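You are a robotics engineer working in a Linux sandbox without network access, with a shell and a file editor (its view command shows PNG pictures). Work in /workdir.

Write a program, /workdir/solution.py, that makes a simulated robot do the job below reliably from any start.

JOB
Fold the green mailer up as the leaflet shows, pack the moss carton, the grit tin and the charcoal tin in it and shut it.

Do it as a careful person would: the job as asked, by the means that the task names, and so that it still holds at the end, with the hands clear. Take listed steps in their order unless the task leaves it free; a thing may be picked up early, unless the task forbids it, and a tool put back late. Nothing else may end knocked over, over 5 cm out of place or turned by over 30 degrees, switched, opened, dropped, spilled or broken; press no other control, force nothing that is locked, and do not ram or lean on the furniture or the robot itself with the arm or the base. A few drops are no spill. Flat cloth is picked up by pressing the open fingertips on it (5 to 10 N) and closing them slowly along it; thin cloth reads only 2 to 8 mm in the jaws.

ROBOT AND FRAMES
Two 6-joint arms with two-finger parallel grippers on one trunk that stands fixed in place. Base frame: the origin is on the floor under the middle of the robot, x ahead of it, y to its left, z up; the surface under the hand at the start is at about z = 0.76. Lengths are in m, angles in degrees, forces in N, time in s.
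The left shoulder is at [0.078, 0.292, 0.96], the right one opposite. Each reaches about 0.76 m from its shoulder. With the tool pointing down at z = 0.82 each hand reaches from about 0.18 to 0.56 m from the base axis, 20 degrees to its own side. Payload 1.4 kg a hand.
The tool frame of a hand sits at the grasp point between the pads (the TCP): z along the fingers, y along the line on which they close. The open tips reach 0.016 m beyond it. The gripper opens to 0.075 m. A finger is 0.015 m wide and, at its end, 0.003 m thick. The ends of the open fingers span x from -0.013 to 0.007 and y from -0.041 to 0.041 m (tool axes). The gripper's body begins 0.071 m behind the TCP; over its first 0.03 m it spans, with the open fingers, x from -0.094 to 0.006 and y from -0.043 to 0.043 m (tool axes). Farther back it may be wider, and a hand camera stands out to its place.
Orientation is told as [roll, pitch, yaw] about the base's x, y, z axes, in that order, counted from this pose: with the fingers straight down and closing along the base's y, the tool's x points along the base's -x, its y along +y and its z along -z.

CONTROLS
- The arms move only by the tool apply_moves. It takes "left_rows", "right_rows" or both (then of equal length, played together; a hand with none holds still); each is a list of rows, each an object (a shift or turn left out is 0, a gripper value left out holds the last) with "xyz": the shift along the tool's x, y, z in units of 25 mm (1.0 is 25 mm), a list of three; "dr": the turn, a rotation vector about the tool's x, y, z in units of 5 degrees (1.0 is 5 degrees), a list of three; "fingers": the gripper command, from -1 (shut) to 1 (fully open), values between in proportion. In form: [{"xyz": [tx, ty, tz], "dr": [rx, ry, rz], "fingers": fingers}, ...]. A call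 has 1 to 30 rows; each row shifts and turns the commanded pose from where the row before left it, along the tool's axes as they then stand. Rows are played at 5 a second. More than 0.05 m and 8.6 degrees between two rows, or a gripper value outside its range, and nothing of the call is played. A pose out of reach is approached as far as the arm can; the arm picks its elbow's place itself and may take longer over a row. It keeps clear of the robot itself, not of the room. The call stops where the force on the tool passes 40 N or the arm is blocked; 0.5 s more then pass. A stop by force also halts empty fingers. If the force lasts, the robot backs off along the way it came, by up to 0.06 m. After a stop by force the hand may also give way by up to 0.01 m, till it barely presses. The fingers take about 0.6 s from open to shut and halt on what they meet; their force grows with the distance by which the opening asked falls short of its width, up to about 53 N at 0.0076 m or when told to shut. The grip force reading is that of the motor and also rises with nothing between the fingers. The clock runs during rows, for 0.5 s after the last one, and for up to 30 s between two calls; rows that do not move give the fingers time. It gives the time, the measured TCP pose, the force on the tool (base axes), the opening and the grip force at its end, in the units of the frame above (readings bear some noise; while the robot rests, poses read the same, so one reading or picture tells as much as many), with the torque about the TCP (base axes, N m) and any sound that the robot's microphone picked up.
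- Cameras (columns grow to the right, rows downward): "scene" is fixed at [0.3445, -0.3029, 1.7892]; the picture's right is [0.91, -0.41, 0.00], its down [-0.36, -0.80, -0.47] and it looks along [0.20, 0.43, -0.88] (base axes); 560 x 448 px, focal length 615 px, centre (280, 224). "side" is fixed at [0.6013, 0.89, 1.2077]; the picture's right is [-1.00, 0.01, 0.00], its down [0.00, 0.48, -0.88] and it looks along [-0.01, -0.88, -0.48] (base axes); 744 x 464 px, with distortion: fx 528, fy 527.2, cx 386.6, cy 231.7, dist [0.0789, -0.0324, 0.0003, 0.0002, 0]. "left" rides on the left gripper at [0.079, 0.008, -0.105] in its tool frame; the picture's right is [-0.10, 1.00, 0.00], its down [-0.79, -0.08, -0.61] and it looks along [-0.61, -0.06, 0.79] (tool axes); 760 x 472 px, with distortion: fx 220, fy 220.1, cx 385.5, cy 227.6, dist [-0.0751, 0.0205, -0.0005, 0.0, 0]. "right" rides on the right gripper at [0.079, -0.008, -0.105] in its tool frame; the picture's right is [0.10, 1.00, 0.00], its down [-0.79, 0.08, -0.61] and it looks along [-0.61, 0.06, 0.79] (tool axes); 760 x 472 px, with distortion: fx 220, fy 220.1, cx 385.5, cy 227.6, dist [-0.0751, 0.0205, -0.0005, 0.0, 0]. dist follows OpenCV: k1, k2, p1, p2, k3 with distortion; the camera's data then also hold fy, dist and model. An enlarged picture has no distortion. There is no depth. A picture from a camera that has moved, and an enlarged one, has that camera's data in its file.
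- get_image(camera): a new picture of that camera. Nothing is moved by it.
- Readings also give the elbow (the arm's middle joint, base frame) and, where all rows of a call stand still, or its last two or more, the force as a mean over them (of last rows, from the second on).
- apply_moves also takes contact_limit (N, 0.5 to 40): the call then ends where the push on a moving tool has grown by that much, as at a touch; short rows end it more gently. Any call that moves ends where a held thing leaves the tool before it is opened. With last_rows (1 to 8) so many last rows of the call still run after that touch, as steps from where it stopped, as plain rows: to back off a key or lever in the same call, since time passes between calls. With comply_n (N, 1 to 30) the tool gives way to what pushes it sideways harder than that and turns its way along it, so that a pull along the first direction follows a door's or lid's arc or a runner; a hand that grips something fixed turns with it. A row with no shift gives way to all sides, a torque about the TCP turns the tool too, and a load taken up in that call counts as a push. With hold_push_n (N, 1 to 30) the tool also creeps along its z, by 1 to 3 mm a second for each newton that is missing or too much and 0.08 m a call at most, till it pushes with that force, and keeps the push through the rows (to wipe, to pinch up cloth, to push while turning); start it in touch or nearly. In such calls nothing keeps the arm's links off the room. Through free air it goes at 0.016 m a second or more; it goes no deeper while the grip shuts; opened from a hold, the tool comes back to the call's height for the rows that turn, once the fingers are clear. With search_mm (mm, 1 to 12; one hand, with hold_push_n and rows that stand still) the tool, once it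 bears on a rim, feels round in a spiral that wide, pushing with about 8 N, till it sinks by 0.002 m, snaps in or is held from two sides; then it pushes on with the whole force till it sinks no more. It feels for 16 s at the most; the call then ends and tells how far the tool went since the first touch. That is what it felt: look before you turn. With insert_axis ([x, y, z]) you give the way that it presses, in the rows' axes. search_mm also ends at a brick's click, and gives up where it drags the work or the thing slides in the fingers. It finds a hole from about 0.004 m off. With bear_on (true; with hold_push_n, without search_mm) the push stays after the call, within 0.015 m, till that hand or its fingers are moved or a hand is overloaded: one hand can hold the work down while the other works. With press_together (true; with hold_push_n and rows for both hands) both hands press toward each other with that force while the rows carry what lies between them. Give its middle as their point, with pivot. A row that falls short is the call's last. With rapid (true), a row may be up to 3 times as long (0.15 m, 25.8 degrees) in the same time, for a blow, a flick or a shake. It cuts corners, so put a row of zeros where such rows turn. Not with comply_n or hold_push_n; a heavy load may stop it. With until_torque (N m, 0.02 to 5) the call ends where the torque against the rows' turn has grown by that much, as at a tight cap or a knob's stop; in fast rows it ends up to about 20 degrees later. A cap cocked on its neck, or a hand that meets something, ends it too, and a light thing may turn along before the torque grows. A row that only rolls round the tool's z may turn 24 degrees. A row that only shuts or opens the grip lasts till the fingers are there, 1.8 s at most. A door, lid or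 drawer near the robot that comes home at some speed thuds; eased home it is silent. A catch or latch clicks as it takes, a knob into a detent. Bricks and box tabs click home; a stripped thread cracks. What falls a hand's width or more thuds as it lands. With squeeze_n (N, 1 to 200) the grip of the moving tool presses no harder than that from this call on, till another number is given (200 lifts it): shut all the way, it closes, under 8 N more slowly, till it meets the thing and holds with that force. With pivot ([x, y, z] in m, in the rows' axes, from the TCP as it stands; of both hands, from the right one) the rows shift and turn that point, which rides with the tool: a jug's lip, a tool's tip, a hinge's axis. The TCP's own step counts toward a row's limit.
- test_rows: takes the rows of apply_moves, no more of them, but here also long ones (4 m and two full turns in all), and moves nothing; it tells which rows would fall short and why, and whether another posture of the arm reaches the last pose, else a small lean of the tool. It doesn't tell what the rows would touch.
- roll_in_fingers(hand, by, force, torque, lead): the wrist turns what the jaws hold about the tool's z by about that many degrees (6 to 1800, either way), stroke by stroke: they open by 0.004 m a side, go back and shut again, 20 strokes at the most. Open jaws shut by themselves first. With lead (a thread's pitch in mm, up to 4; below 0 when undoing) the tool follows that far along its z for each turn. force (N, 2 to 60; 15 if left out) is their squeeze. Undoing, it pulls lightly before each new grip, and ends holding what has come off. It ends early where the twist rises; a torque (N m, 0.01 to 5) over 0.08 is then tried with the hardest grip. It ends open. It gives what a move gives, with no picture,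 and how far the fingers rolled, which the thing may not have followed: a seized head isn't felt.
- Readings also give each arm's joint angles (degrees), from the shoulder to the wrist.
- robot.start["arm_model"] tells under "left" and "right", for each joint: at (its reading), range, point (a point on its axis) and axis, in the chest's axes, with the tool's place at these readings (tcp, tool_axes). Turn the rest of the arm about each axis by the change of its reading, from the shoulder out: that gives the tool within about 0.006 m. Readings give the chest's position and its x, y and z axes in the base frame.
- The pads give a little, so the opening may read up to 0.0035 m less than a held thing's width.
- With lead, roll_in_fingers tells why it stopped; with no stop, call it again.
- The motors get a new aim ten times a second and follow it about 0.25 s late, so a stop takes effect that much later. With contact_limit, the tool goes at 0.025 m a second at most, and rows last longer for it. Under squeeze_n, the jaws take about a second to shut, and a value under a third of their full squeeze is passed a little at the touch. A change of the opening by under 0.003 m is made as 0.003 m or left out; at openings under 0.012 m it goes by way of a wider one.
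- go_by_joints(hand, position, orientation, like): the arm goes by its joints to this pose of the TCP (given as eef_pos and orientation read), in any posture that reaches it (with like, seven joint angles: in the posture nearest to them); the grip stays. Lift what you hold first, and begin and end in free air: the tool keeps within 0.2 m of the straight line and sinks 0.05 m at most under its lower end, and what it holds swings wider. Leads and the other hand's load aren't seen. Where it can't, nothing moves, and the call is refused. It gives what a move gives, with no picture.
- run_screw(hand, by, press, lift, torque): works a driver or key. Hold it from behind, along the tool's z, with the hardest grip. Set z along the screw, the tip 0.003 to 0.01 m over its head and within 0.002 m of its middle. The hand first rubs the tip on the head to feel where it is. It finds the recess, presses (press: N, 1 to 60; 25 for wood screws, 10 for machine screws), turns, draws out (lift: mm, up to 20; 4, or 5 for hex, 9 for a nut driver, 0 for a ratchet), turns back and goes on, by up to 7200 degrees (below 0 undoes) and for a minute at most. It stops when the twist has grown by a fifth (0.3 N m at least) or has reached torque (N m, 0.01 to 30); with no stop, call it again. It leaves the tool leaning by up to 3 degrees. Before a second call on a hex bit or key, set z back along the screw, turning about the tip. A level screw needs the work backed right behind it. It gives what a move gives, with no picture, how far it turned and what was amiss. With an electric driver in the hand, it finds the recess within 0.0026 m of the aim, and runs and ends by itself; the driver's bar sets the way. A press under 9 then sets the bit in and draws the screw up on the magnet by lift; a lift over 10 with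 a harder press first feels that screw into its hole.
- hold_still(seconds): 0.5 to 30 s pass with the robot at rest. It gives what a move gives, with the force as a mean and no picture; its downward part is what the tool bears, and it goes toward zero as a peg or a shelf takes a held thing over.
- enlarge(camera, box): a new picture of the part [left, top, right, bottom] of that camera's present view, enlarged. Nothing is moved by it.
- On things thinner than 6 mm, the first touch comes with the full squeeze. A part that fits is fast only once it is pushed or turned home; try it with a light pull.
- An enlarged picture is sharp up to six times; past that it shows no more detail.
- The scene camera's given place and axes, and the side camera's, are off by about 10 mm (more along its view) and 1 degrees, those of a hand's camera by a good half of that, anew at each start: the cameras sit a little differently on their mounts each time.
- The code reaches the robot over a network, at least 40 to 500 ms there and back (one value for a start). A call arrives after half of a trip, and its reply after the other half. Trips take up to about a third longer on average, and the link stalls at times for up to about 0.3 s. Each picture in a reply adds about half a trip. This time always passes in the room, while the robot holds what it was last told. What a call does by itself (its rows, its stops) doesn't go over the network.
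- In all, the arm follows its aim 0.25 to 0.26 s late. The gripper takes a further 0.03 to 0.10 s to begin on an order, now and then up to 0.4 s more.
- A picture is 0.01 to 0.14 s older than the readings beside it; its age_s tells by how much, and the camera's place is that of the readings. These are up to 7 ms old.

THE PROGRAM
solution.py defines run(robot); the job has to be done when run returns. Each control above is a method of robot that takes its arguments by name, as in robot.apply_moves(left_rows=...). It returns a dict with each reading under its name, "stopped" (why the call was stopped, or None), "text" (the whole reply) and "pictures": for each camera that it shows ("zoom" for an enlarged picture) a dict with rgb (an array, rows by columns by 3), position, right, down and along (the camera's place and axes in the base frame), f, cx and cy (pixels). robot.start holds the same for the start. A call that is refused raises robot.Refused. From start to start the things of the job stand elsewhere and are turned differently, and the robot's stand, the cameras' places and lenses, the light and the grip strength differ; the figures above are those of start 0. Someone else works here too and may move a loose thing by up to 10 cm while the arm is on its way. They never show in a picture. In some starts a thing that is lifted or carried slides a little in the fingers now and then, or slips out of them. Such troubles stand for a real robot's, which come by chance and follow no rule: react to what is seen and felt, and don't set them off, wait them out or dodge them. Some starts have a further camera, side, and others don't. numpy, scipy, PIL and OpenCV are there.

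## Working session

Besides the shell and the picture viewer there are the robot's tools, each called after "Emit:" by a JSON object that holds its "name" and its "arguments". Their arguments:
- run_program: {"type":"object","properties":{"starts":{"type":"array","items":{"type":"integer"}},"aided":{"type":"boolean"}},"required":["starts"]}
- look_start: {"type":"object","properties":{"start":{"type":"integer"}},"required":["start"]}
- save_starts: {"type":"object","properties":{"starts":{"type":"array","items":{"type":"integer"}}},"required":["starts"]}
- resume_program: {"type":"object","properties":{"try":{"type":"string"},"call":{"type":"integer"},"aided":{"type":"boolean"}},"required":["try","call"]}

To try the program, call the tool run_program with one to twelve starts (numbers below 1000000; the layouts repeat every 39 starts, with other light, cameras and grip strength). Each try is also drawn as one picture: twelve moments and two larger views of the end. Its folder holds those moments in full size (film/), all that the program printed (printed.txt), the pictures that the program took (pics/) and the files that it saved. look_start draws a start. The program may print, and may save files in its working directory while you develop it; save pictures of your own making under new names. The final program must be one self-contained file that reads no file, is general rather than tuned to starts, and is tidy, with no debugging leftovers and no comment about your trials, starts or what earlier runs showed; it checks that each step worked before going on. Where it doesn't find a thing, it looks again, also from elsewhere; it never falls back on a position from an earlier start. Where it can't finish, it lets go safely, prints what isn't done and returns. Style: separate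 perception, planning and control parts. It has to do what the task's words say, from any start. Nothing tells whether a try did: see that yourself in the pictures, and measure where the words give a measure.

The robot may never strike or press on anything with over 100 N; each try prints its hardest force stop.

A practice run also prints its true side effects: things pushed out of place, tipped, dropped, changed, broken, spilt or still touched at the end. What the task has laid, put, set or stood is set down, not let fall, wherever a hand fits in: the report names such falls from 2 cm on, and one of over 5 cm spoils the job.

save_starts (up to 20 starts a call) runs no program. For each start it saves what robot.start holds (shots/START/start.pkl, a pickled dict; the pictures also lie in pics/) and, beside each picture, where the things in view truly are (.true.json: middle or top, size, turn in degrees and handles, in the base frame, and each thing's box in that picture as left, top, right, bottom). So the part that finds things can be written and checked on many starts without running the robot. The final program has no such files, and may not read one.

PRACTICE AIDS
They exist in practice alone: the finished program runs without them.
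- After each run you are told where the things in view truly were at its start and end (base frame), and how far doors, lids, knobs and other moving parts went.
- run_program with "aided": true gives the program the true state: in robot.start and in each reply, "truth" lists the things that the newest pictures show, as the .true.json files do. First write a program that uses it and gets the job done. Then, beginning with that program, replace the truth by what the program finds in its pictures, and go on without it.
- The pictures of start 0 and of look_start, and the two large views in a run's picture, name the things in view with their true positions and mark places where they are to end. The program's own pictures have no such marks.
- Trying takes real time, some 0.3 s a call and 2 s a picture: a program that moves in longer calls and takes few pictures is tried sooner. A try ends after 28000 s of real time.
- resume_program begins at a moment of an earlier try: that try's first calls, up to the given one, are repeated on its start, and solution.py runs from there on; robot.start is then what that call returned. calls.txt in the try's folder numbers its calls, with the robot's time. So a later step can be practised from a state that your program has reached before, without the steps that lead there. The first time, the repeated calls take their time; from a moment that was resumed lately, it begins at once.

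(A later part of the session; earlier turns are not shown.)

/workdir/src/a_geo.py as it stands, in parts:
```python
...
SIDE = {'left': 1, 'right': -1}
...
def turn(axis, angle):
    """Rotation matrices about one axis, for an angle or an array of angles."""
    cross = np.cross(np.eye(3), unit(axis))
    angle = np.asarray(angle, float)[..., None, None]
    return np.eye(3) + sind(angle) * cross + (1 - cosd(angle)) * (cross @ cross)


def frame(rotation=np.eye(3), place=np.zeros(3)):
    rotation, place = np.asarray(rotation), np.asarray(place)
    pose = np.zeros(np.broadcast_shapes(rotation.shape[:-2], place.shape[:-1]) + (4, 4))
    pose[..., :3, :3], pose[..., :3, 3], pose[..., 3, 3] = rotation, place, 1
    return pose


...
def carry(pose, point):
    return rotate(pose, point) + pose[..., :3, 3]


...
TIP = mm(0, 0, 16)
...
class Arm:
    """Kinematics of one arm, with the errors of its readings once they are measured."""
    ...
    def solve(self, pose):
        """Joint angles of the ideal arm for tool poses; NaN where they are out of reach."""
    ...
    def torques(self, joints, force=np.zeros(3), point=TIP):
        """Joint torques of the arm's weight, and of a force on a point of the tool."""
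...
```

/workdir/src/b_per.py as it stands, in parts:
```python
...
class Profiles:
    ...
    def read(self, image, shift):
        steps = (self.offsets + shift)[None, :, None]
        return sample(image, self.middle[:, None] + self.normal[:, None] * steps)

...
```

```bash
cd /workdir && cat lib.py && cat dry.py && cat mont.py
```

```text
import numpy as np
from scipy.spatial.transform import Rotation as Rot
np.set_printoptions(suppress=True)
_log=open('log.txt','a')
def log(*a): print(*a,file=_log,flush=True)
R0=np.diag([-1.,1,-1])
def unit(v):
    v=np.asarray(v,float); return v/np.linalg.norm(v)
def frame(R=np.eye(3),p=(0,0,0)):
    T=np.eye(4);T[:3,:3]=R;T[:3,3]=p;return T
def rot(axis,deg):
    if isinstance(axis,str): axis=np.eye(3)['xyz'.index(axis)]
    return Rot.from_rotvec(unit(axis)*np.radians(deg)).as_matrix()
def inv(T): return frame(T[:3,:3].T,-T[:3,:3].T@T[:3,3])
def xf(T,p): return np.asarray(p)@T[:3,:3].T+T[:3,3]
def read(r,h): return frame(Rot.from_euler('xyz',r[h+'_orientation'],degrees=True).as_matrix()@R0,r[h+'_eef_pos'])
def rv(R): return Rot.from_matrix(R).as_rotvec()
TIP=np.array([0,0,0.016])
def tool(p,z,x,pt=TIP):
    z=unit(z); x=np.asarray(x,float); x=unit(x-z*(x@z)); R=np.stack([x,np.cross(z,x),z],1)
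    return frame(R,np.asarray(p)-R@pt)
def interp(A,B,step=0.03,ang=8,n=None):
    w=rv(A[:3,:3].T@B[:3,:3]); d=B[:3,3]-A[:3,3]
    n=n or int(max(1,np.ceil(np.linalg.norm(d)/step),np.ceil(np.degrees(np.linalg.norm(w))/ang)))
    return [frame(A[:3,:3]@Rot.from_rotvec(w*i/n).as_matrix(),A[:3,3]+d*i/n) for i in range(1,n+1)]
SIDE={'left':1,'right':-1}
QLO=np.array([-148,-88,2,-88,2,-118.]);QHI=np.array([173,118,175,88,178,118.])
QREF=np.array([0,0,90,90,90,0.])
def chain(h,q):
    s=SIDE[h]; y=0.3*s
    P=np.array([[.06,y,.9191],[.08,y,.96],[.08,y,1.224],[.325,y,1.284],[.325,y,1.21],[.325,y,1.21]])
    A=np.array([[0,0,-s],[0,1,0],[0,1,0],[0,1,0],[s,0,0],[0,0,s]],float)
    Rs=Rot.from_rotvec(A*np.radians(np.asarray(q)-QREF)[:,None]).as_matrix()
    G=np.eye(4);links=[]
    for i in range(6):
        G=G@frame(Rs[i],P[i]-Rs[i]@P[i]); links.append(G); P[i]=xf(G,P[i]);A[i]=G[:3,:3]@A[i]
    return G@frame(R0,[.281,y,1.0437]),P,A,links
def fk(h,q): return chain(h,q)[0]
def jac(h,q,pt=np.zeros(3)):
    T,P,A,_=chain(h,q); return np.vstack([np.cross(A,xf(T,pt)-P).T,A.T])
def ik(h,T):
    s=SIDE[h]; W=xf(T,[-.044,0,-.1663])-[.06,.3*s,.96]
    az=np.arctan2(W[1],W[0]); Rz=rot('z',np.degrees(az)); R=Rz.T@T[:3,:3]; z=R[:,2]
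    pitch=np.arctan2(-z[0],-z[2]); roll=np.arcsin(np.clip(z[1],-1,1))
    L=(rot('y',np.degrees(pitch))@rot('x',np.degrees(roll))).T@R@R0.T
    spin=np.arctan2(L[1,0],L[0,0])
    r=np.hypot(W[0],W[1])-.02+.074*np.sin(pitch); e=W[2]+.074*np.cos(pitch)
    a,b=.264,np.hypot(.245,.06); c=(r*r+e*e-a*a-b*b)/(2*a*b)
    if abs(c)>1: return None
    bend=np.arccos(c); q2=np.arctan2(r,e)-np.arctan2(b*np.sin(bend),a+b*c); q3=bend+np.arctan2(.06,.245)
    return np.degrees([-s*az,q2,q3,np.pi+pitch-q2-q3,np.pi/2+s*roll,s*spin])
def joints(r,h): return np.delete(r[h+'_joint angles'],2)
KP=np.array([80,80,80,10,10,10.])
def loaded(h,T,F,pt=TIP):
    """command that rests at T while the point pt pushes on the world with F"""
    q=ik(h,T); return fk(h,q+np.degrees(jac(h,q,pt)[:3].T@np.asarray(F,float)/KP))
def beads(a,b,r,n,r2=None):
    return np.c_[np.linspace(a,b,n),np.linspace(r,r2 or r,n)]
ARM=[(1,beads([.08,0,.96],[.08,0,1.224],.042,6)),
     (2,np.r_[beads([.08,0,1.224],[.12,0,1.28],.045,2),beads([.16,0,1.284],[.29,0,1.284],.036,4),beads([.325,-.012,1.284],[.325,.012,1.284],.036,2)]),
     (3,np.r_[beads([.36,0,1.275],[.375,0,1.24],.032,2),beads([.375,0,1.21],[.40,0,1.21],.038,2)]),
     (4,beads([.325,0,1.21],[.325,0,1.19],.032,2))]
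BODY=np.r_[beads([-.044,0,-.14],[-.044,0,-.095],.03,3),beads([-.01,0,-.122],[.06,0,-.122],.009,6),[[.085,0,-.121,.02]],[[-.083,0,-.097,.017]],
    *[beads([-.082,y,-.074],[-.007,y,-.074],.016,4) for y in(-.027,0,.027)]]
FINGER=np.array([[x,y,z,r] for x,y,z,r in [(.004,1.5,14.5,1.7),(-4,1.5,14.5,1.7),(4,1.5,14.5,1.7),(4,2,6,2.3),(-4,2,6,2.3),(-12,2,6,2.3),(3,3,-4,3.3),(-8,3,-4,3.3),(-19,3,-4,3.3),(1,5,-16,5),(-13,5,-16,5),(-27,5,-16,5),
  (-1,8,-30,7.5),(-19,8,-30,7.5),(-37,8,-30,7.5),(-3,11,-45,10),(-20,11,-45,10),(-37,11,-45,10),(-54,11,-47,10),(-4,12,-59,11),(-24,12,-59,11),(-44,12,-59,11),(-65,12,-58,11),(-85,12,-61,10)]][1:])/1000
def hand_balls(op):
    F=FINGER+[0,op/2,0,0]; return np.r_[F,F*[1,-1,1,1],BODY]
def balls(h,q,op=0.):
    T,_,_,L=chain(h,q); H=hand_balls(op); out=[np.c_[xf(T,H[:,:3]),H[:,3]]]
    for i,b in ARM[::-1]: out.append(np.c_[xf(L[i],b[:,:3]+[0,.3*SIDE[h],0]),b[:,3]])
    return np.vstack(out)
def gap(a,b): return (np.linalg.norm(a[:,None,:3]-b[None,:,:3],axis=2)-a[:,None,3]-b[None,:,3]).min()
def box_gap(b,lo,hi): return (np.linalg.norm(np.maximum(0,np.maximum(np.array(lo)-b[:,:3],b[:,:3]-hi)),axis=1)-b[:,3]).min()
def beam_gap(b): return box_gap(b[:-6],[-.2,-.43,.83],[.2,.43,.893])
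def margin(q): return np.minimum(q-QLO,QHI-q).min()
def project(c,P):
    D=np.asarray(P)-c['position']; z=D@c['along']; x=(D@c['right'])/z; y=(D@c['down'])/z
    if 'dist' in c:
        r2=x*x+y*y; k=1+c['dist'][0]*r2+c['dist'][1]*r2*r2; x=x*k;y=y*k
    return np.stack([c['cx']+c['f']*x,c['cy']+c.get('fy',c['f'])*y],-1),z
class Dev:
    def __init__(s,robot,cmd=None):
        s.robot=robot; s.r=robot.start; s.cmd={h:read(s.r,h) for h in('left','right')}
        s.cams=dict(robot.start.get('pictures',{})); s.truth={}
        s.note(s.r)
    def note(s,r):
        for t in r.get('truth',[]): s.truth[t['name'].replace('green mailer ','')]=t
    def box(s):
        t=s.truth['green mailer']; return frame(rot('z',t['yaw']+90),[*t['centre'][:2],0.72])
    def play(s,left=None,right=None,fl=None,fr=None,rest=0,tag='',**o):
        P={'left':left,'right':right};F={'left':fl,'right':fr}; rows={}
        for h in P:
            if P[h] is None and F[h] is None: continue
            rows[h]=[];C=s.cmd[h]
            for W in P[h] or [C]:
                for T in interp(C,W,o.get('step',0.03)):
                    D=inv(C)@T; row=dict(xyz=list(D[:3,3]/0.025),dr=list(np.degrees(rv(D[:3,:3]))/5)); C=T
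                    if F[h] is not None: row['fingers']=F[h]
                    rows[h].append(row)
            s.cmd[h]=C
        o.pop('step',None)
        n=max(map(len,rows.values()))+rest
        for h in rows: rows[h]+=[{}]*(n-len(rows[h]))
        for i in range(0,n,30):
            s.r=s.robot.apply_moves(**{h+'_rows':rows[h][i:i+30] for h in rows},**o)
            if s.r['stopped']:
                log('STOP',s.r['stopped'])
                for h in rows: s.cmd[h]=read(s.r,h)
                break
        s.show(tag,rows)
        import pickle; pickle.dump((dict(s.cmd),{k:v for k,v in s.r.items() if k not in('pictures','truth')}),open('rec.pkl','ab'))
        for l in s.r['text'].split('\n'):
            if not l.startswith(('left_','right_','time_s','chest','left joints','right joints')): log('   TXT',l[:300])
        return s.r
    def show(s,tag,hs=('left','right')):
        B=inv(s.box()) if 'green mailer' in s.truth else np.eye(4)
        for h in hs:
            M=read(s.r,h); C=s.cmd[h]
            log('%-8s %5.1f %s tip'%(tag,s.r['time_s'],h[0]),np.round(xf(B@M,TIP)*1000,1),'err',np.round(B[:3,:3]@(xf(M,TIP)-xf(C,TIP))*1000,1),'%.1f deg'%np.degrees(np.linalg.norm(rv(M[:3,:3].T@C[:3,:3]))),'F',np.round(B[:3,:3]@s.r.get(h+'_mean force',s.r[h+'_wrist_force']),1),'op',s.r[h+'_opening'])
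    def zoom(s,cam,P,w):
        if cam not in s.cams or cam in('left','right'): s.cams[cam]=s.robot.get_image(camera=cam)['pictures'][cam]
        c=s.cams[cam]
        d=np.array(P)-c['position']; u=c['cx']+c['f']*(d@c['right'])/(d@c['along']); v=c['cy']+c['f']*(d@c['down'])/(d@c['along'])
        H,W=c['rgb'].shape[:2]; h=w*H/W
        u=np.clip(u,w/2,W-w/2); v=np.clip(v,h/2,H-h/2)
        r=s.robot.enlarge(camera=cam,box=[int(u-w/2),int(v-h/2),int(u+w/2),int(v+h/2)]); s.note(r); s.last=r
        return r
    def angles(s):
        m=s.truth['green mailer']
        log('   ANG',m['centre'],m['yaw'],m['tilt'],' '.join('%s=%d'%(''.join(w[0] for w in t['name'][13:].split()),t['now']) for t in s.last.get('truth',[]) if 'now' in t and 'mailer' in t['name'] and abs(t['now'])>0.5))
import sys,pickle,json,glob,os
src=open('solution.py').read().replace("open('log.txt','a')","open('/dev/null','a')").replace("open('rec.pkl','ab')","open('/dev/null','ab')")
exec(src)
s0=int(sys.argv[1])
st=pickle.load(open(f'shots/{s0}/start.pkl','rb'))
st['truth']=[t for f in glob.glob(f'shots/{s0}/pics/*.true.json') for t in json.load(open(f))['things']]
_loaded=loaded; REST={}
def loaded(h,T,F,pt=TIP):
    C=_loaded(h,T,F,pt); REST[h]=(C,T); return C
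class Fake:
    def __init__(s): s.start=st; s.c={h:read(st,h) for h in SIDE}; s.op={h:.075 for h in SIDE}; s.n=0
    def act(s,h):
        if h in REST and np.abs(REST[h][0]-s.c[h]).max()<1e-5: return REST[h][1]
        return s.c[h]
    def rep(s):
        r=dict(time_s=s.n,stopped=None,text='',truth=st['truth'],pictures=st['pictures'])
        for h in SIDE:
            T=s.act(h); r[h+'_eef_pos']=T[:3,3]; r[h+'_orientation']=Rot.from_matrix(T[:3,:3]@R0.T).as_euler('xyz',degrees=True); r[h+'_wrist_force']=[0,0,0]; r[h+'_opening']=s.op[h]
        return r
    def apply_moves(s,left_rows=None,right_rows=None,**o):
        s.n+=1; R={'left':left_rows,'right':right_rows}; w={}
        for i in range(len(left_rows or right_rows)):
            bs={};ba={}
            for h in SIDE:
                if R[h]:
                    row=R[h][i]; s.c[h]=s.c[h]@frame(Rot.from_rotvec(np.radians(5*np.array(row.get('dr',[0,0,0.])))).as_matrix(),.025*np.array(row.get('xyz',[0,0,0.])))
                    if 'fingers' in row: s.op[h]=(row['fingers']+1)*.0375
                q=ik(h,s.c[h])
                if q is None: w[h+' unreachable']=0; continue
                w[h[0]+'lim']=min(w.get(h[0]+'lim',99),margin(q))
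                bs[h]=balls(h,q,s.op[h]); ba[h]=balls(h,ik(h,s.act(h)),s.op[h]); w[h[0]+'beam']=min(w.get(h[0]+'beam',999),1000*beam_gap(bs[h]))
                w[h[0]+'maxy']=max(w.get(h[0]+'maxy',-999),1000*(ba[h][:-6,1]+ba[h][:-6,3]).max())
            if len(bs)==2: w['arms']=min(w.get('arms',999),1000*gap(*bs.values()),1000*gap(*ba.values()))
        bad={k:round(v) for k,v in w.items() if 'unreach' in k or (k=='lmaxy' and v>430) or ('maxy' not in k and v<(5 if 'lim' in k else 30))}
        if bad: print('call',s.n,bad,{h:np.round(ik(h,s.c[h])) for h in SIDE if R[h] and ik(h,s.c[h]) is not None})
        return s.rep()
    def __getattr__(s,n): return lambda **k: s.rep()
run(Fake())
import sys,cv2,numpy as np,os
# usage: mont.py out cols width files...
def mont(out,cols,w,files,crop=None):
    ims=[]
    for f in files:
        im=cv2.imread(f)
        if crop: im=im[crop[1]:crop[3],crop[0]:crop[2]]
        im=cv2.resize(im,(w,int(w*im.shape[0]/im.shape[1])),interpolation=cv2.INTER_AREA if w<im.shape[1] else cv2.INTER_CUBIC)
        cv2.putText(im,os.path.basename(f)[:-4],(4,16),0,0.55,(0,255,255),2); ims.append(im)
    h=max(i.shape[0] for i in ims)
    ims=[np.pad(i,((0,h-i.shape[0]),(0,0),(0,0))) for i in ims]
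    while len(ims)%cols: ims.append(np.zeros_like(ims[0]))
    cv2.imwrite(out,np.vstack([np.hstack(ims[i:i+cols]) for i in range(0,len(ims),cols)]))
if __name__=='__main__': mont(sys.argv[1],int(sys.argv[2]),int(sys.argv[3]),sys.argv[4:])
```

View /workdir/v/leaf.png

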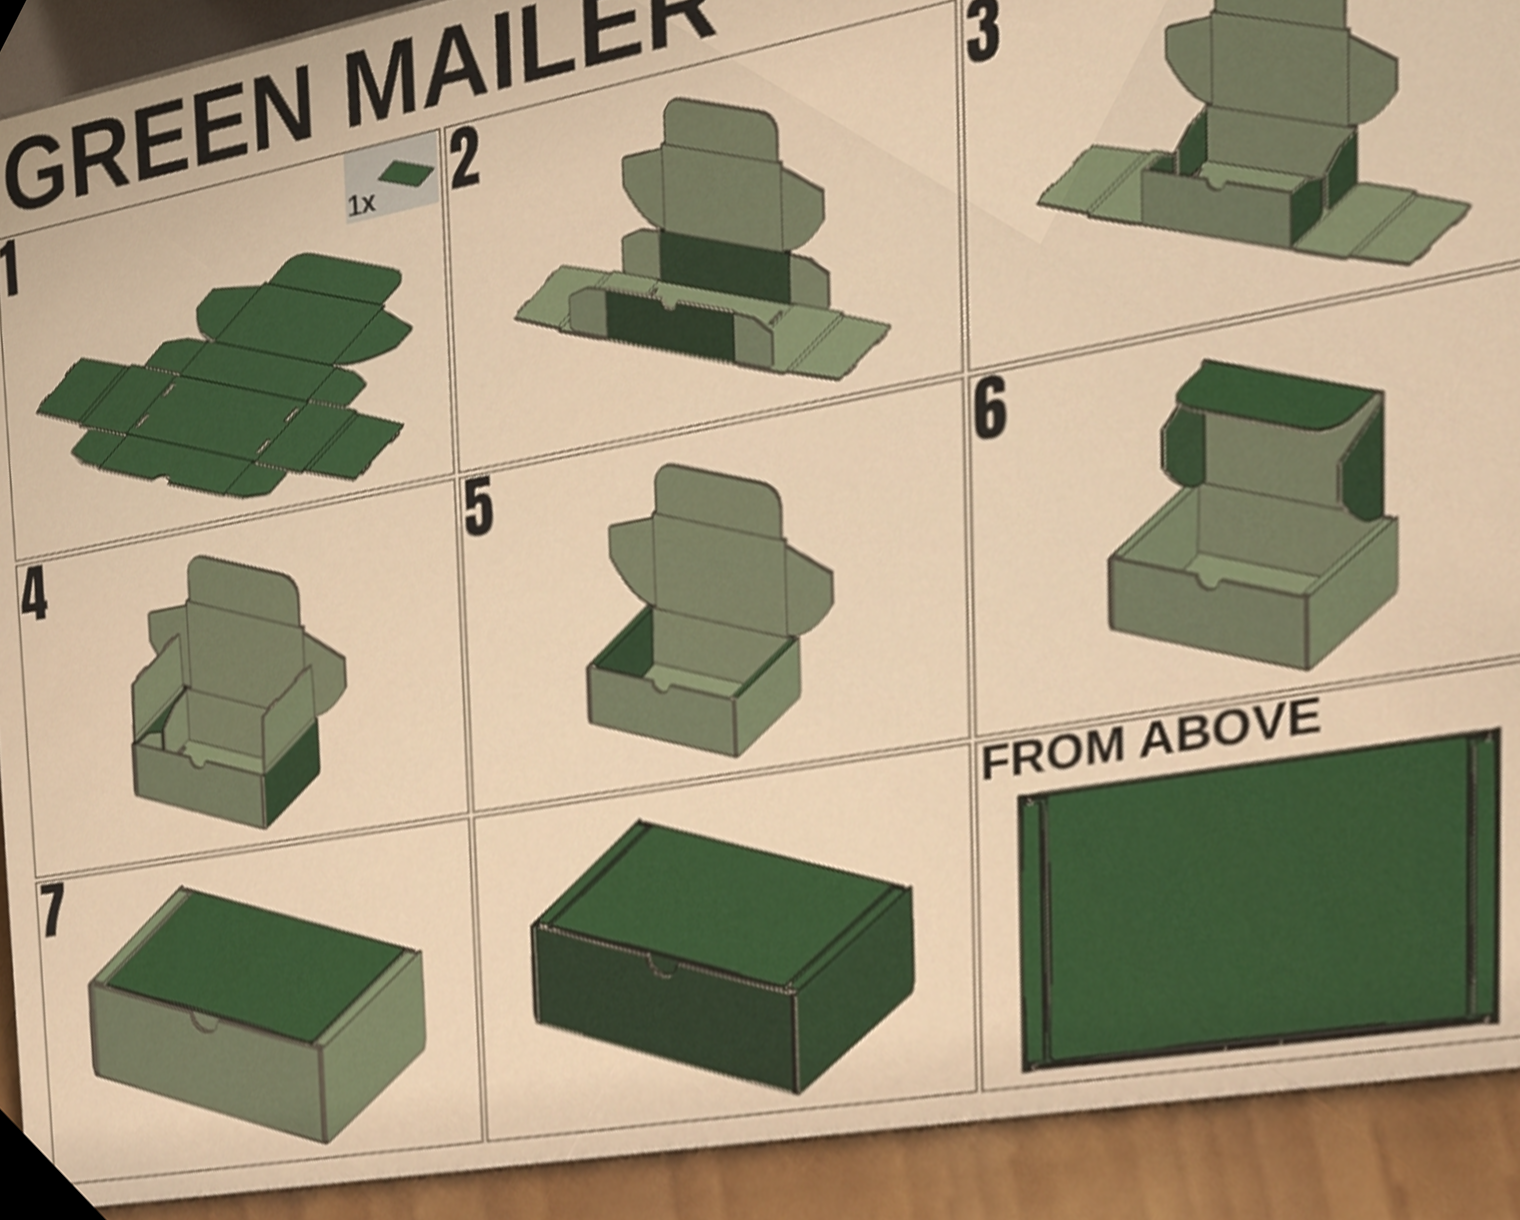

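View /workdir/v/scenes0.png

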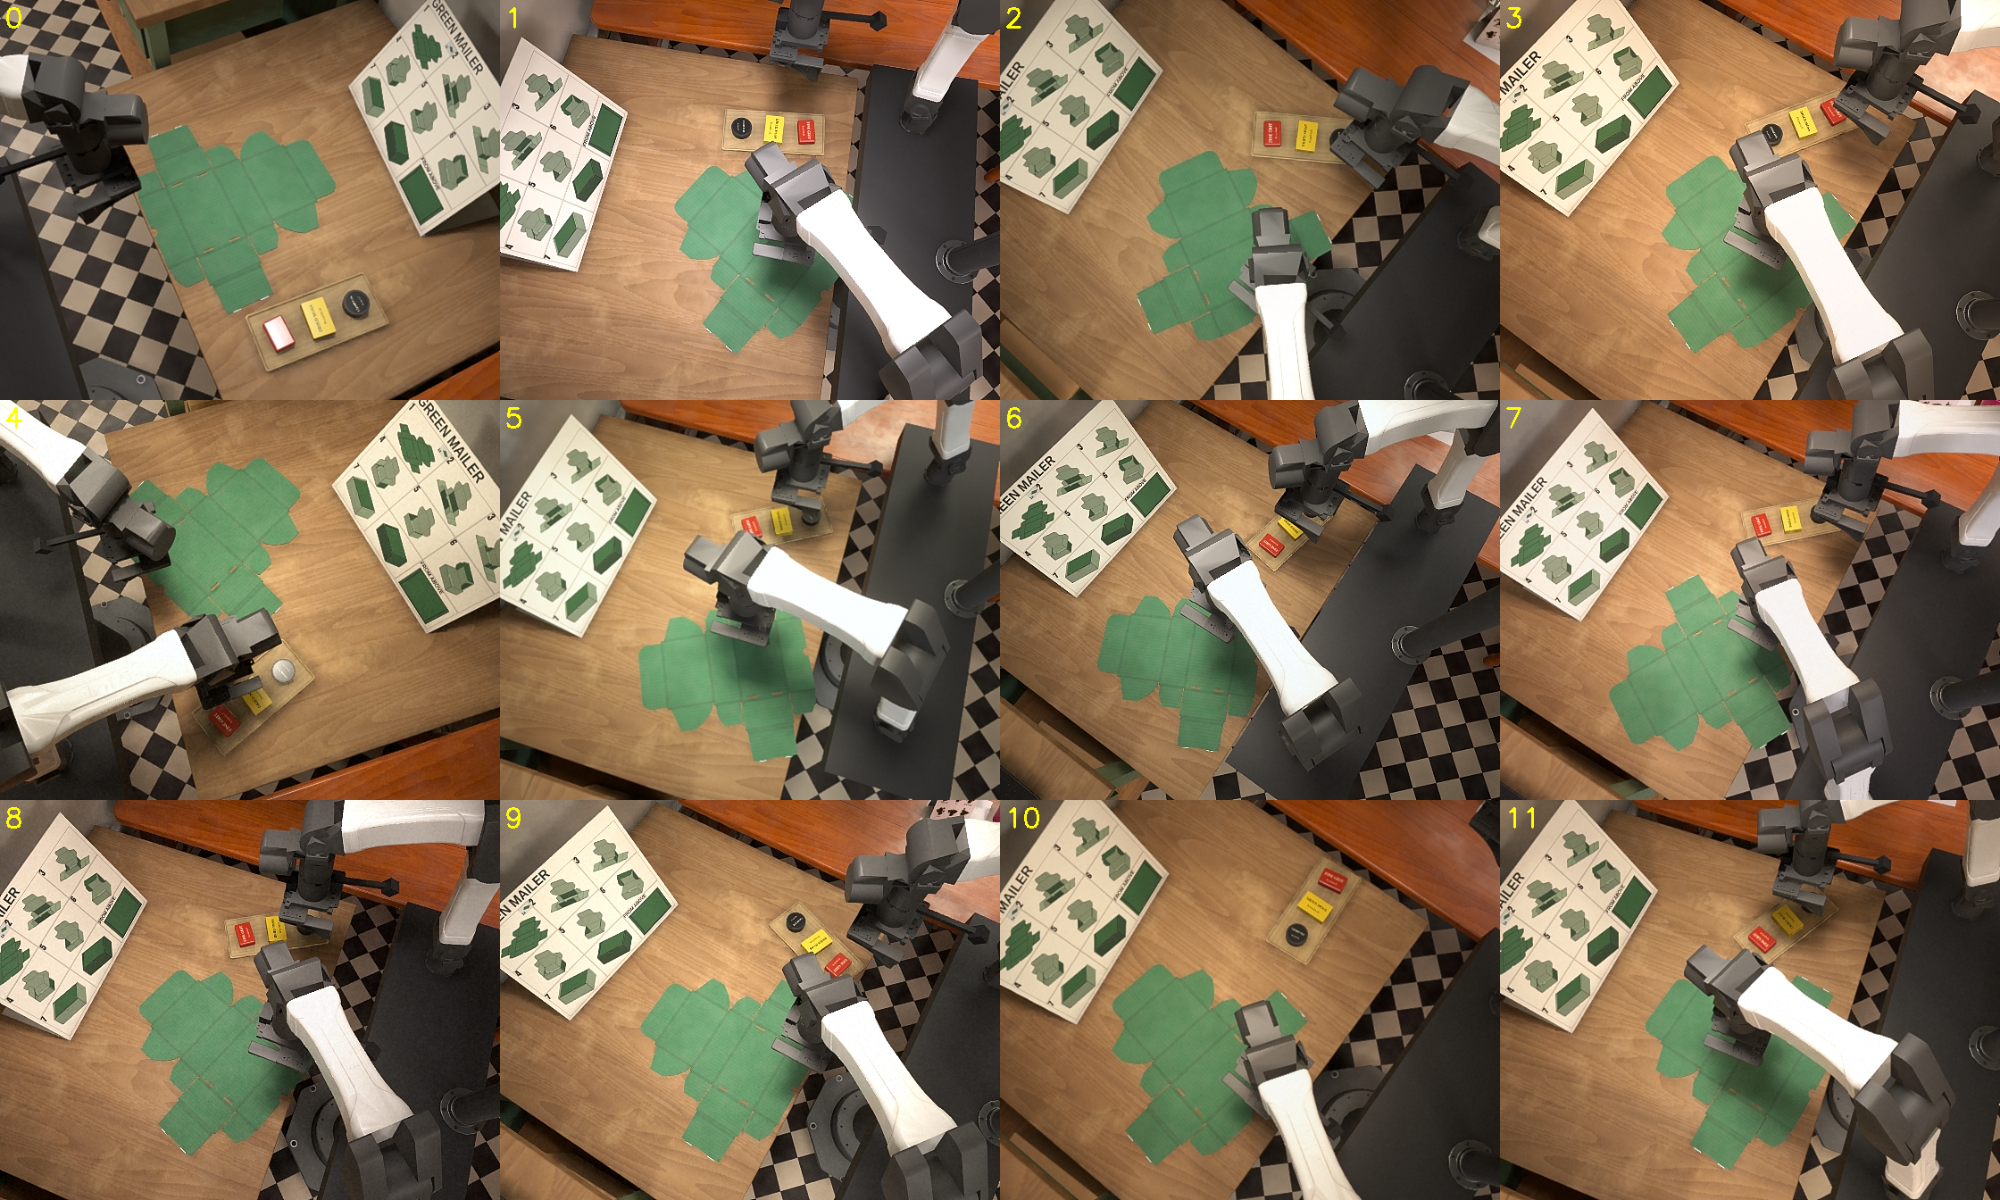

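```bash
cd /workdir && cat > t2.py <<'E'
exec(open('src/a_geo.py').read())
import pickle
np.set_printoptions(suppress=True,linewidth=200,precision=2)
def rd(r,h):
    a=r[h+'_orientation']; return frame(turn(Z,a[2])@turn(Y,a[1])@turn(X,a[0])@Arm.DOWN,r[h+'_eef_pos'])
for st in (9,22,4):
    f=open(f'runs/017_start{st}/rec.pkl','rb'); R=[]
    while True:
        try: R.append(pickle.load(f))
        except EOFError: break
    for h in SIDE:
        a=Arm(h); D=[];prev=None
        for c,r in R:
            qc=a.solve(c[h]); qm=a.solve(rd(r,h))
            if prev is not None and abs(qc-prev).max()>3: D.append((qm-qc,np.sign(qc-prev)*(abs(qc-prev)>4),a.torques(qm)[0],(carry(rd(r,h),TIP)-carry(c[h],TIP))*1000))
            prev=qc
        E,S,G,T=map(np.array,zip(*D)); out=[]
        for j in range(6):
            m=S[:,j]!=0; A=np.c_[S[m,j],np.ones(m.sum())]; x=np.linalg.lstsq(A,E[m,j],rcond=None)[0]; out.append((*x,np.std(E[m,j]-A@x)))
        print(st,h,len(E),'fric',np.array(out)[:,0],'bias',np.array(out)[:,1],'res',np.array(out)[:,2],'tip mean',T.mean(0),'sd',T.std(0))
print(R[-1][1]['text'])
import json,glob
for t in json.load(open(glob.glob('shots/9/pics/*scene*.true.json')[0]))['things'][:6]: print(t)
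E
python3 t2.py; cat runs/017_start9/calls.txt | head -8; ls runs/017_start9
```

```text
9 left 17 fric [-0.13 -0.39 -0.16 -0.17 -0.14 -0.31] bias [-0.   -0.21  0.32 -0.04 -0.11  0.04] res [0.13 0.21 0.25 0.23 0.15 0.14] tip mean [-0.79  0.21  0.67] sd [1.01 1.16 2.33]
9 right 17 fric [-0.07 -0.55 -0.63 -0.46 -0.19 -0.13] bias [ 0.12 -0.24  0.49 -0.16  0.19  0.03] res [0.15 0.59 0.96 0.52 0.21 0.12] tip mean [-1.39 -0.05 -0.21] sd [1.05 1.21 3.09]
22 left 17 fric [-0.14 -0.28 -0.02 -0.07 -0.24 -0.27] bias [-0.08  0.24 -0.34  0.31 -0.06  0.14] res [0.12 0.29 0.31 0.27 0.17 0.21] tip mean [ 0.35  0.33 -0.75] sd [1.06 0.91 2.58]
22 right 17 fric [-0.12 -0.23  0.13 -0.04 -0.14 -0.19] bias [ 0.03 -0.05  0.02  0.    0.05  0.04] res [0.06 0.33 0.62 0.37 0.16 0.11] tip mean [-0.42  0.11  0.05] sd [1.81 2.06 4.06]
4 left 17 fric [-0.05 -0.31 -0.21 -0.13 -0.25 -0.15] bias [-0.05  0.   -0.18  0.37  0.11  0.08] res [0.09 0.2  0.37 0.38 0.13 0.16] tip mean [0.5  0.48 1.19] sd [1.   1.03 1.36]
4 right 17 fric [-0.1  -0.25 -0.02 -0.06 -0.13 -0.27] bias [ 0.06  0.04 -0.17  0.25  0.09  0.04] res [0.15 0.4  0.53 0.38 0.16 0.19] tip mean [-0.    0.06  0.26] sd [1.17 1.12 2.15]
time_s: 170.9
left_eef_pos: [0.3014, 0.3603, 1.0073]
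left_orientation: [0.0, 0.1, -0.2]
left_wrist_force: [-0.7, -0.2, -0.1]
left_mean force: [-0.25, -0.21, -0.05]
left_moment: [-0.02, 0.0, 0.0]
left_opening: 0.0
left_gripper_force: 40.2
left_joint angles: [-11.9, 4.5, 0.0, 93.6, 81.9, 90.0, -12.1]
left_elbow: [0.0999, 0.308, 1.2229]
right_eef_pos: [0.3304, -0.3269, 1.0068]
right_orientation: [-0.1, -0.4, -0.3]
right_wrist_force: [-1.0, 0.4, -0.8]
right_mean force: [-2.32, 0.54, -1.37]
right_moment: [0.04, -0.05, -0.02]
right_opening: 0.0
right_gripper_force: 40.3
right_joint angles: [-4.8, 9.4, 0.0, 88.2, 82.0, 90.1, -4.6]
right_elbow: [0.1231, -0.305, 1.2201]
right joints allow a turn about the tool's z of: [130.0, -120.0]
chest position: [-0.0, -0.0003, 0.9598]
chest axes: [[1.0, 0.0, 0.0], [0.0, 1.0, 0.0], [0.0, 0.0, 1.0]]
{'name': 'green mailer', 'centre': [0.448, 0.122, 0.721], 'size': [0.186, 0.113, 0.003], 'yaw': -91.0, 'tilt': 0, 'foot_top_z': [0.72, 0.723], 'box': [237, 247, 328, 348]}
{'name': 'moss carton', 'centre': [0.462, -0.236, 0.736], 'size': [0.072, 0.046, 0.02], 'yaw': 67.0, 'tilt': 0, 'foot_top_z': [0.726, 0.746], 'box': [336, 144, 373, 174]}
{'name': 'green mailer inside', 'top': [0.452, 0.122, 0.723], 'size': [0.142, 0.086], 'yaw': -91.0}
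{'name': 'grit tin', 'centre': [0.385, -0.208, 0.735], 'size': [0.062, 0.042, 0.019], 'yaw': 75.0, 'tilt': 0, 'foot_top_z': [0.726, 0.745], 'box': [363, 171, 394, 200]}
{'name': 'charcoal tin', 'centre': [0.539, -0.264, 0.736], 'size': [0.051, 0.051, 0.021], 'yaw': 74.0, 'tilt': 0, 'foot_top_z': [0.726, 0.747], 'box': [320, 126, 343, 149]}
{'name': 'green mailer right front ear', 'centre': [0.358, 0.009, 0.721], 'handles': [[0.361, -0.01, 0.721]], 'moves': 'turns', 'axis': [-1.0, 0.02, 0.0], 'pivot': [0.356, 0.034, 0.721], 'now': -0.0, 'shut_open': [90.0, 0.0], 'box': [328, 271, 340, 281]}
1 3.2 s apply_moves
2 3.2 s get_image
3 5.0 s apply_moves
4 5.1 s get_image
5 5.2 s enlarge
6 7.2 s apply_moves
7 7.2 s get_image
8 7.3 s enlarge
cal.pkl
calls.txt
film
film.png
log.txt
pics
printed.txt
rec.pkl
solution.py
```

```bash
cd /workdir && sed -n '/^def run/,$p' runs/016*/solution.py; cut -c1-170 runs/016*/log.txt | head -40; cat > t3.py <<'E'
import json,glob,numpy as np
for s in range(25):
    T={t['name']:t for f in glob.glob(f'shots/{s}/pics/*.true.json') for t in json.load(open(f))['things']}
    m=T.get('green mailer'); it=[T[n]['centre'][:2] for n in ('grit tin','moss carton','charcoal tin') if n in T]
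    print(s,m and (m['centre'][:2],m['yaw']+90),it,[T[n]['yaw'] for n in ('grit tin','moss carton') if n in T],[ (n,t.get('centre',t.get('top')),t.get('size'),t.get('yaw')) for n,t in T.items() if 'mailer' not in n and 'tin' not in n and 'carton' not in n][:2] if s<2 else '')
E
python3 t3.py
```

```text
def run(robot):
    d=Dev(robot); B=d.box()
    T=lambda p,z,x,pt=TIP: B@tool(np.array(p)/1000,z,x,pt)
    W=lambda F: B[:3,:3]@np.array(F,float)
    zr=[0.15,0.6,-1]; xr=[-1,-0.7,0]
    d.play(right=[T([0,20,60],zr,xr)],left=[T([-40,240,200],[0,0,-1],[-1,0,0])],fl=-0.2,fr=-1,rest=2)
    d.play(right=[T([0,20,0],zr,xr)],rest=2,step=0.01)
    d.play(right=[loaded('right',read(d.r,'right'),[0,2,-18])],rest=2,step=0.01)
    pt=np.array([0,(0.015+0.0015),0.016])
    def look():
        p=xf(read(d.r,'left'),pt); d.zoom('left',p,110); d.angles(); log('     pt',np.round(1000*xf(inv(B),p),1))
    for u,v,tilt in ((0,227,20),):
        z=[0,-np.sin(np.radians(tilt)),-np.cos(np.radians(tilt))]; x=[-1,0,0]
        P=lambda vv,h: T([u,vv,h],z,x,pt)
        d.play(left=[P(v+10,60),P(v+10,10)],rest=2)
        d.play(left=[P(v+10,-7)],rest=3,step=0.005,tag='touch'); look()
        h0=1000*xf(inv(B)@read(d.r,'left'),pt)[2]
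        for f in (0,2,4):
            d.play(left=[loaded('left',P(v,h0),W([0,-f,-1]),pt)],rest=2,tag='x%d'%f,step=0.005); look()
        v=1000*xf(inv(B)@read(d.r,'left'),pt)[1]
        for a in (0,2,5,10,20,30,45):
            c,s=np.cos(np.radians(a)),np.sin(np.radians(a))
            F=4*np.array([0,-c,-s])+2*np.array([0,-s,c])
            d.play(left=[loaded('left',P(v-134+134*c,h0+134*s),W(F),pt)],rest=2,tag='a%d'%a,step=0.003); look()
        d.play(left=[P(v+10,110)],rest=2); look()
           3.8 l tip [-39.9 241.3 202.2] err [0.1 1.3 2.2] 0.4 deg F [ 0.4 -0.3  0.3] op 0.03
           3.8 r tip [ 0.1 18.5 61.7] err [ 0.1 -1.5  1.7] 0.5 deg F [-4.9 -4.1  0.2] op 0.0
           5.9 r tip [ 3.7 21.6 11.2] err [ 3.7  1.6 11.2] 0.9 deg F [-0.9 -0.7  1.8] op 0.0
           9.3 r tip [ 0.6 19.6  5.4] err [51.5 63.1 87.3] 16.4 deg F [-1.3 -2.4 16.7] op 0.0
          11.7 l tip [  2.  223.3  19.4] err [2.  1.8 3.8] 0.4 deg F [-0.3  0.2  1.2] op 0.03
touch     13.6 l tip [  1.1 223.1   7.2] err [1.1 1.6 8.6] 0.4 deg F [-0.1  0.1  4. ] op 0.03
   ANG [0.449, 0.123, 0.721] -91.0 0 
     pt [  1.1 238.6   1.7]
x0        15.4 l tip [  0.3 218.3   7.2] err [1.8 7.2 2.4] 0.8 deg F [3.2 3.1 0.7] op 0.0301
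   ANG [0.449, 0.123, 0.721] -91.0 0 
     pt [  1.3 234.9   1.8]
x2        17.1 l tip [ -1.6 209.5   7.1] err [1.9 9.4 0.4] 1.8 deg F [1.7 2.7 0.8] op 0.0301
   ANG [0.449, 0.123, 0.721] -91.0 0 
     pt [ -0.6 225.9   1.4]
x4        18.9 l tip [ -1.7 208.8   7.8] err [ 3.9 19.5 -1. ] 3.8 deg F [-1.4  3.   0.8] op 0.0302
   ANG [0.449, 0.123, 0.721] -91.0 0 
     pt [ -0.7 225.3   2. ]
a0        20.6 l tip [ -1.6 208.5   8.8] err [ 2.4 22.7 -8. ] 4.3 deg F [ 1.   4.2 -1.4] op 0.0302
   ANG [0.449, 0.123, 0.721] -91.0 0 
     pt [ -0.6 225.    3. ]
a2        22.2 l tip [ -1.9 208.5  12.7] err [ 2.3 23.  -8.5] 4.3 deg F [ 0.6  4.5 -1.2] op 0.0302
   ANG [0.449, 0.123, 0.721] -91.0 0 low=1
     pt [ -0.9 225.    6.9]
a5        23.9 l tip [ -1.3 207.9  20.1] err [ 3.  23.2 -7.6] 4.4 deg F [ 1.5  4.3 -0.9] op 0.0302
   ANG [0.449, 0.123, 0.721] -91.0 0 liw=2 lwt=2 low=3
     pt [ -0.4 224.4  14.3]
a10       25.9 l tip [ -1.7 205.8  30.9] err [ 2.8 23.  -7.7] 4.5 deg F [ 1.3  5.1 -1.3] op 0.0302
   ANG [0.449, 0.123, 0.721] -91.0 0 liw=5 lwt=5 low=4
     pt [ -0.7 222.3  25.1]
a20       28.6 l tip [ -1.7 198.8  52.2] err [ 2.9 22.3 -7.2] 4.4 deg F [-0.1  3.6 -0.8] op 0.0302
   ANG [0.449, 0.123, 0.721] -91.0 0 liw=11 lwt=11 low=8
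     pt [ -0.8 215.3  46.4]
a30       31.4 l tip [ -1.9 188.1  71.9] err [ 2.6 20.8 -6.8] 4.2 deg F [-0.1  3.8 -0.7] op 0.0302
   ANG [0.449, 0.123, 0.721] -91.0 0 liw=14 lwt=16 low=14
     pt [ -1.  204.6  66.1]
a45       34.8 l tip [ -5.9 150.8  98. ] err [-1.9  2.4 -5.3] 0.6 deg F [ 2.6  0.6 -0.9] op 0.03
   ANG [0.449, 0.123, 0.721] -91.0 0 lwt=4 liw=-1
     pt [ -5.  166.9  91.3]
          36.5 l tip [ -1.4 217.3 118.3] err [-0.4 -1.4  2.6] 0.3 deg F [-4.1 -1.4  0.3] op 0.03
   ANG [0.449, 0.123, 0.721] -91.0 0 liw=-1 lwt=4
0 ([0.494, 0.217], 0.0) [[0.514, -0.091], [0.596, -0.098], [0.678, -0.104]] [91.0, 83.0] [('plant guide card', [0.374, -0.631, 0.829], [0.105, 0.065, 0.136], -158.0), ('clip jar lid', [0.324, -0.715, 0.879], None, None)]
1 ([0.292, 0.037], -30.0) [[0.287, -0.293], [0.368, -0.283], [0.45, -0.274]] [102.0, 94.0] [('goods tray', [0.368, -0.283, 0.725], [0.115, 0.26, 0.01], 97.0)]
2 ([0.394, 0.064], -24.0) [[0.54, -0.241], [0.473, -0.288], [0.406, -0.336]] [-50.0, -58.0] 
3 ([0.342, 0.125], -19.0) [[0.406, -0.284], [0.452, -0.217], [0.498, -0.149]] [151.0, 143.0] 
4 ([0.412, 0.052], 29.0) [[0.365, -0.333], [0.441, -0.302], [0.517, -0.271]] [117.0, 109.0] 
5 ([0.353, 0.237], 26.0) [[0.471, -0.091], [0.4, -0.132], [0.329, -0.173]] [-55.0, -63.0] 
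6 ([0.337, 0.257], 27.0) [[0.373, -0.081], [0.357, -0.161], [0.341, -0.241]] [-6.0, -14.0] 
7 ([0.433, 0.141], 61.0) [[0.528, -0.216], [0.467, -0.271], [0.406, -0.325]] [-43.0, -51.0] 
8 ([0.397, 0.034], -21.0) [[0.515, -0.282], [0.445, -0.324], [0.374, -0.366]] [-54.0, -62.0] 
9 ([0.448, 0.122], -1.0) [[0.385, -0.208], [0.462, -0.236], [0.539, -0.264]] [75.0, 67.0] 
10 ([0.445, 0.153], -9.0) [[0.511, -0.374], [0.504, -0.292], [0.498, -0.21]] [-171.0, -179.0] 
11 ([0.362, 0.157], -12.0) [[0.474, -0.131], [0.433, -0.202], [0.392, -0.273]] [-25.0, -33.0] 
12 ([0.431, 0.264], 14.0) [[0.49, -0.171], [0.412, -0.195], [0.334, -0.22]] [-68.0, -76.0] 
13 ([0.357, 0.225], -18.0) [[0.31, -0.079], [0.382, -0.117], [0.455, -0.156]] [67.0, 59.0] 
14 ([0.325, 0.075], -13.0) [[0.459, -0.345], [0.386, -0.309], [0.312, -0.273]] [-111.0, -119.0] 
15 ([0.3, 0.289], -6.0) [[0.393, -0.101], [0.314, -0.078], [0.236, -0.054]] [-102.0, -110.0] 
16 ([0.423, 0.254], 34.0) [[0.515, -0.111], [0.434, -0.121], [0.352, -0.131]] [-78.0, -86.0] 
17 ([0.419, 0.242], 20.0) [[0.455, -0.263], [0.463, -0.181], [0.47, -0.099]] [180.0, 172.0] 
18 ([0.334, 0.058], -6.0) [[0.449, -0.404], [0.443, -0.323], [0.438, -0.241]] [-171.0, -179.0] 
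19 ([0.347, 0.003], 31.0) [[0.479, -0.272], [0.398, -0.287], [0.318, -0.303]] [-74.0, -82.0] 
20 ([0.402, 0.104], 3.0) [[0.328, -0.191], [0.341, -0.272], [0.353, -0.353]] [14.0, 6.0] 
21 ([0.362, 0.154], 15.0) [[0.234, -0.25], [0.316, -0.241], [0.397, -0.231]] [102.0, 94.0] 
22 ([0.377, 0.072], -4.0) [[0.359, -0.245], [0.384, -0.323], [0.409, -0.401]] [23.0, 15.0] 
23 ([0.455, 0.198], 30.0) [[0.511, -0.13], [0.434, -0.103], [0.357, -0.076]] [-104.0, -112.0] 
24 ([0.472, 0.187], -9.0) [[0.511, -0.114], [0.484, -0.191], [0.456, -0.268]] [-15.0, -23.0] 
```

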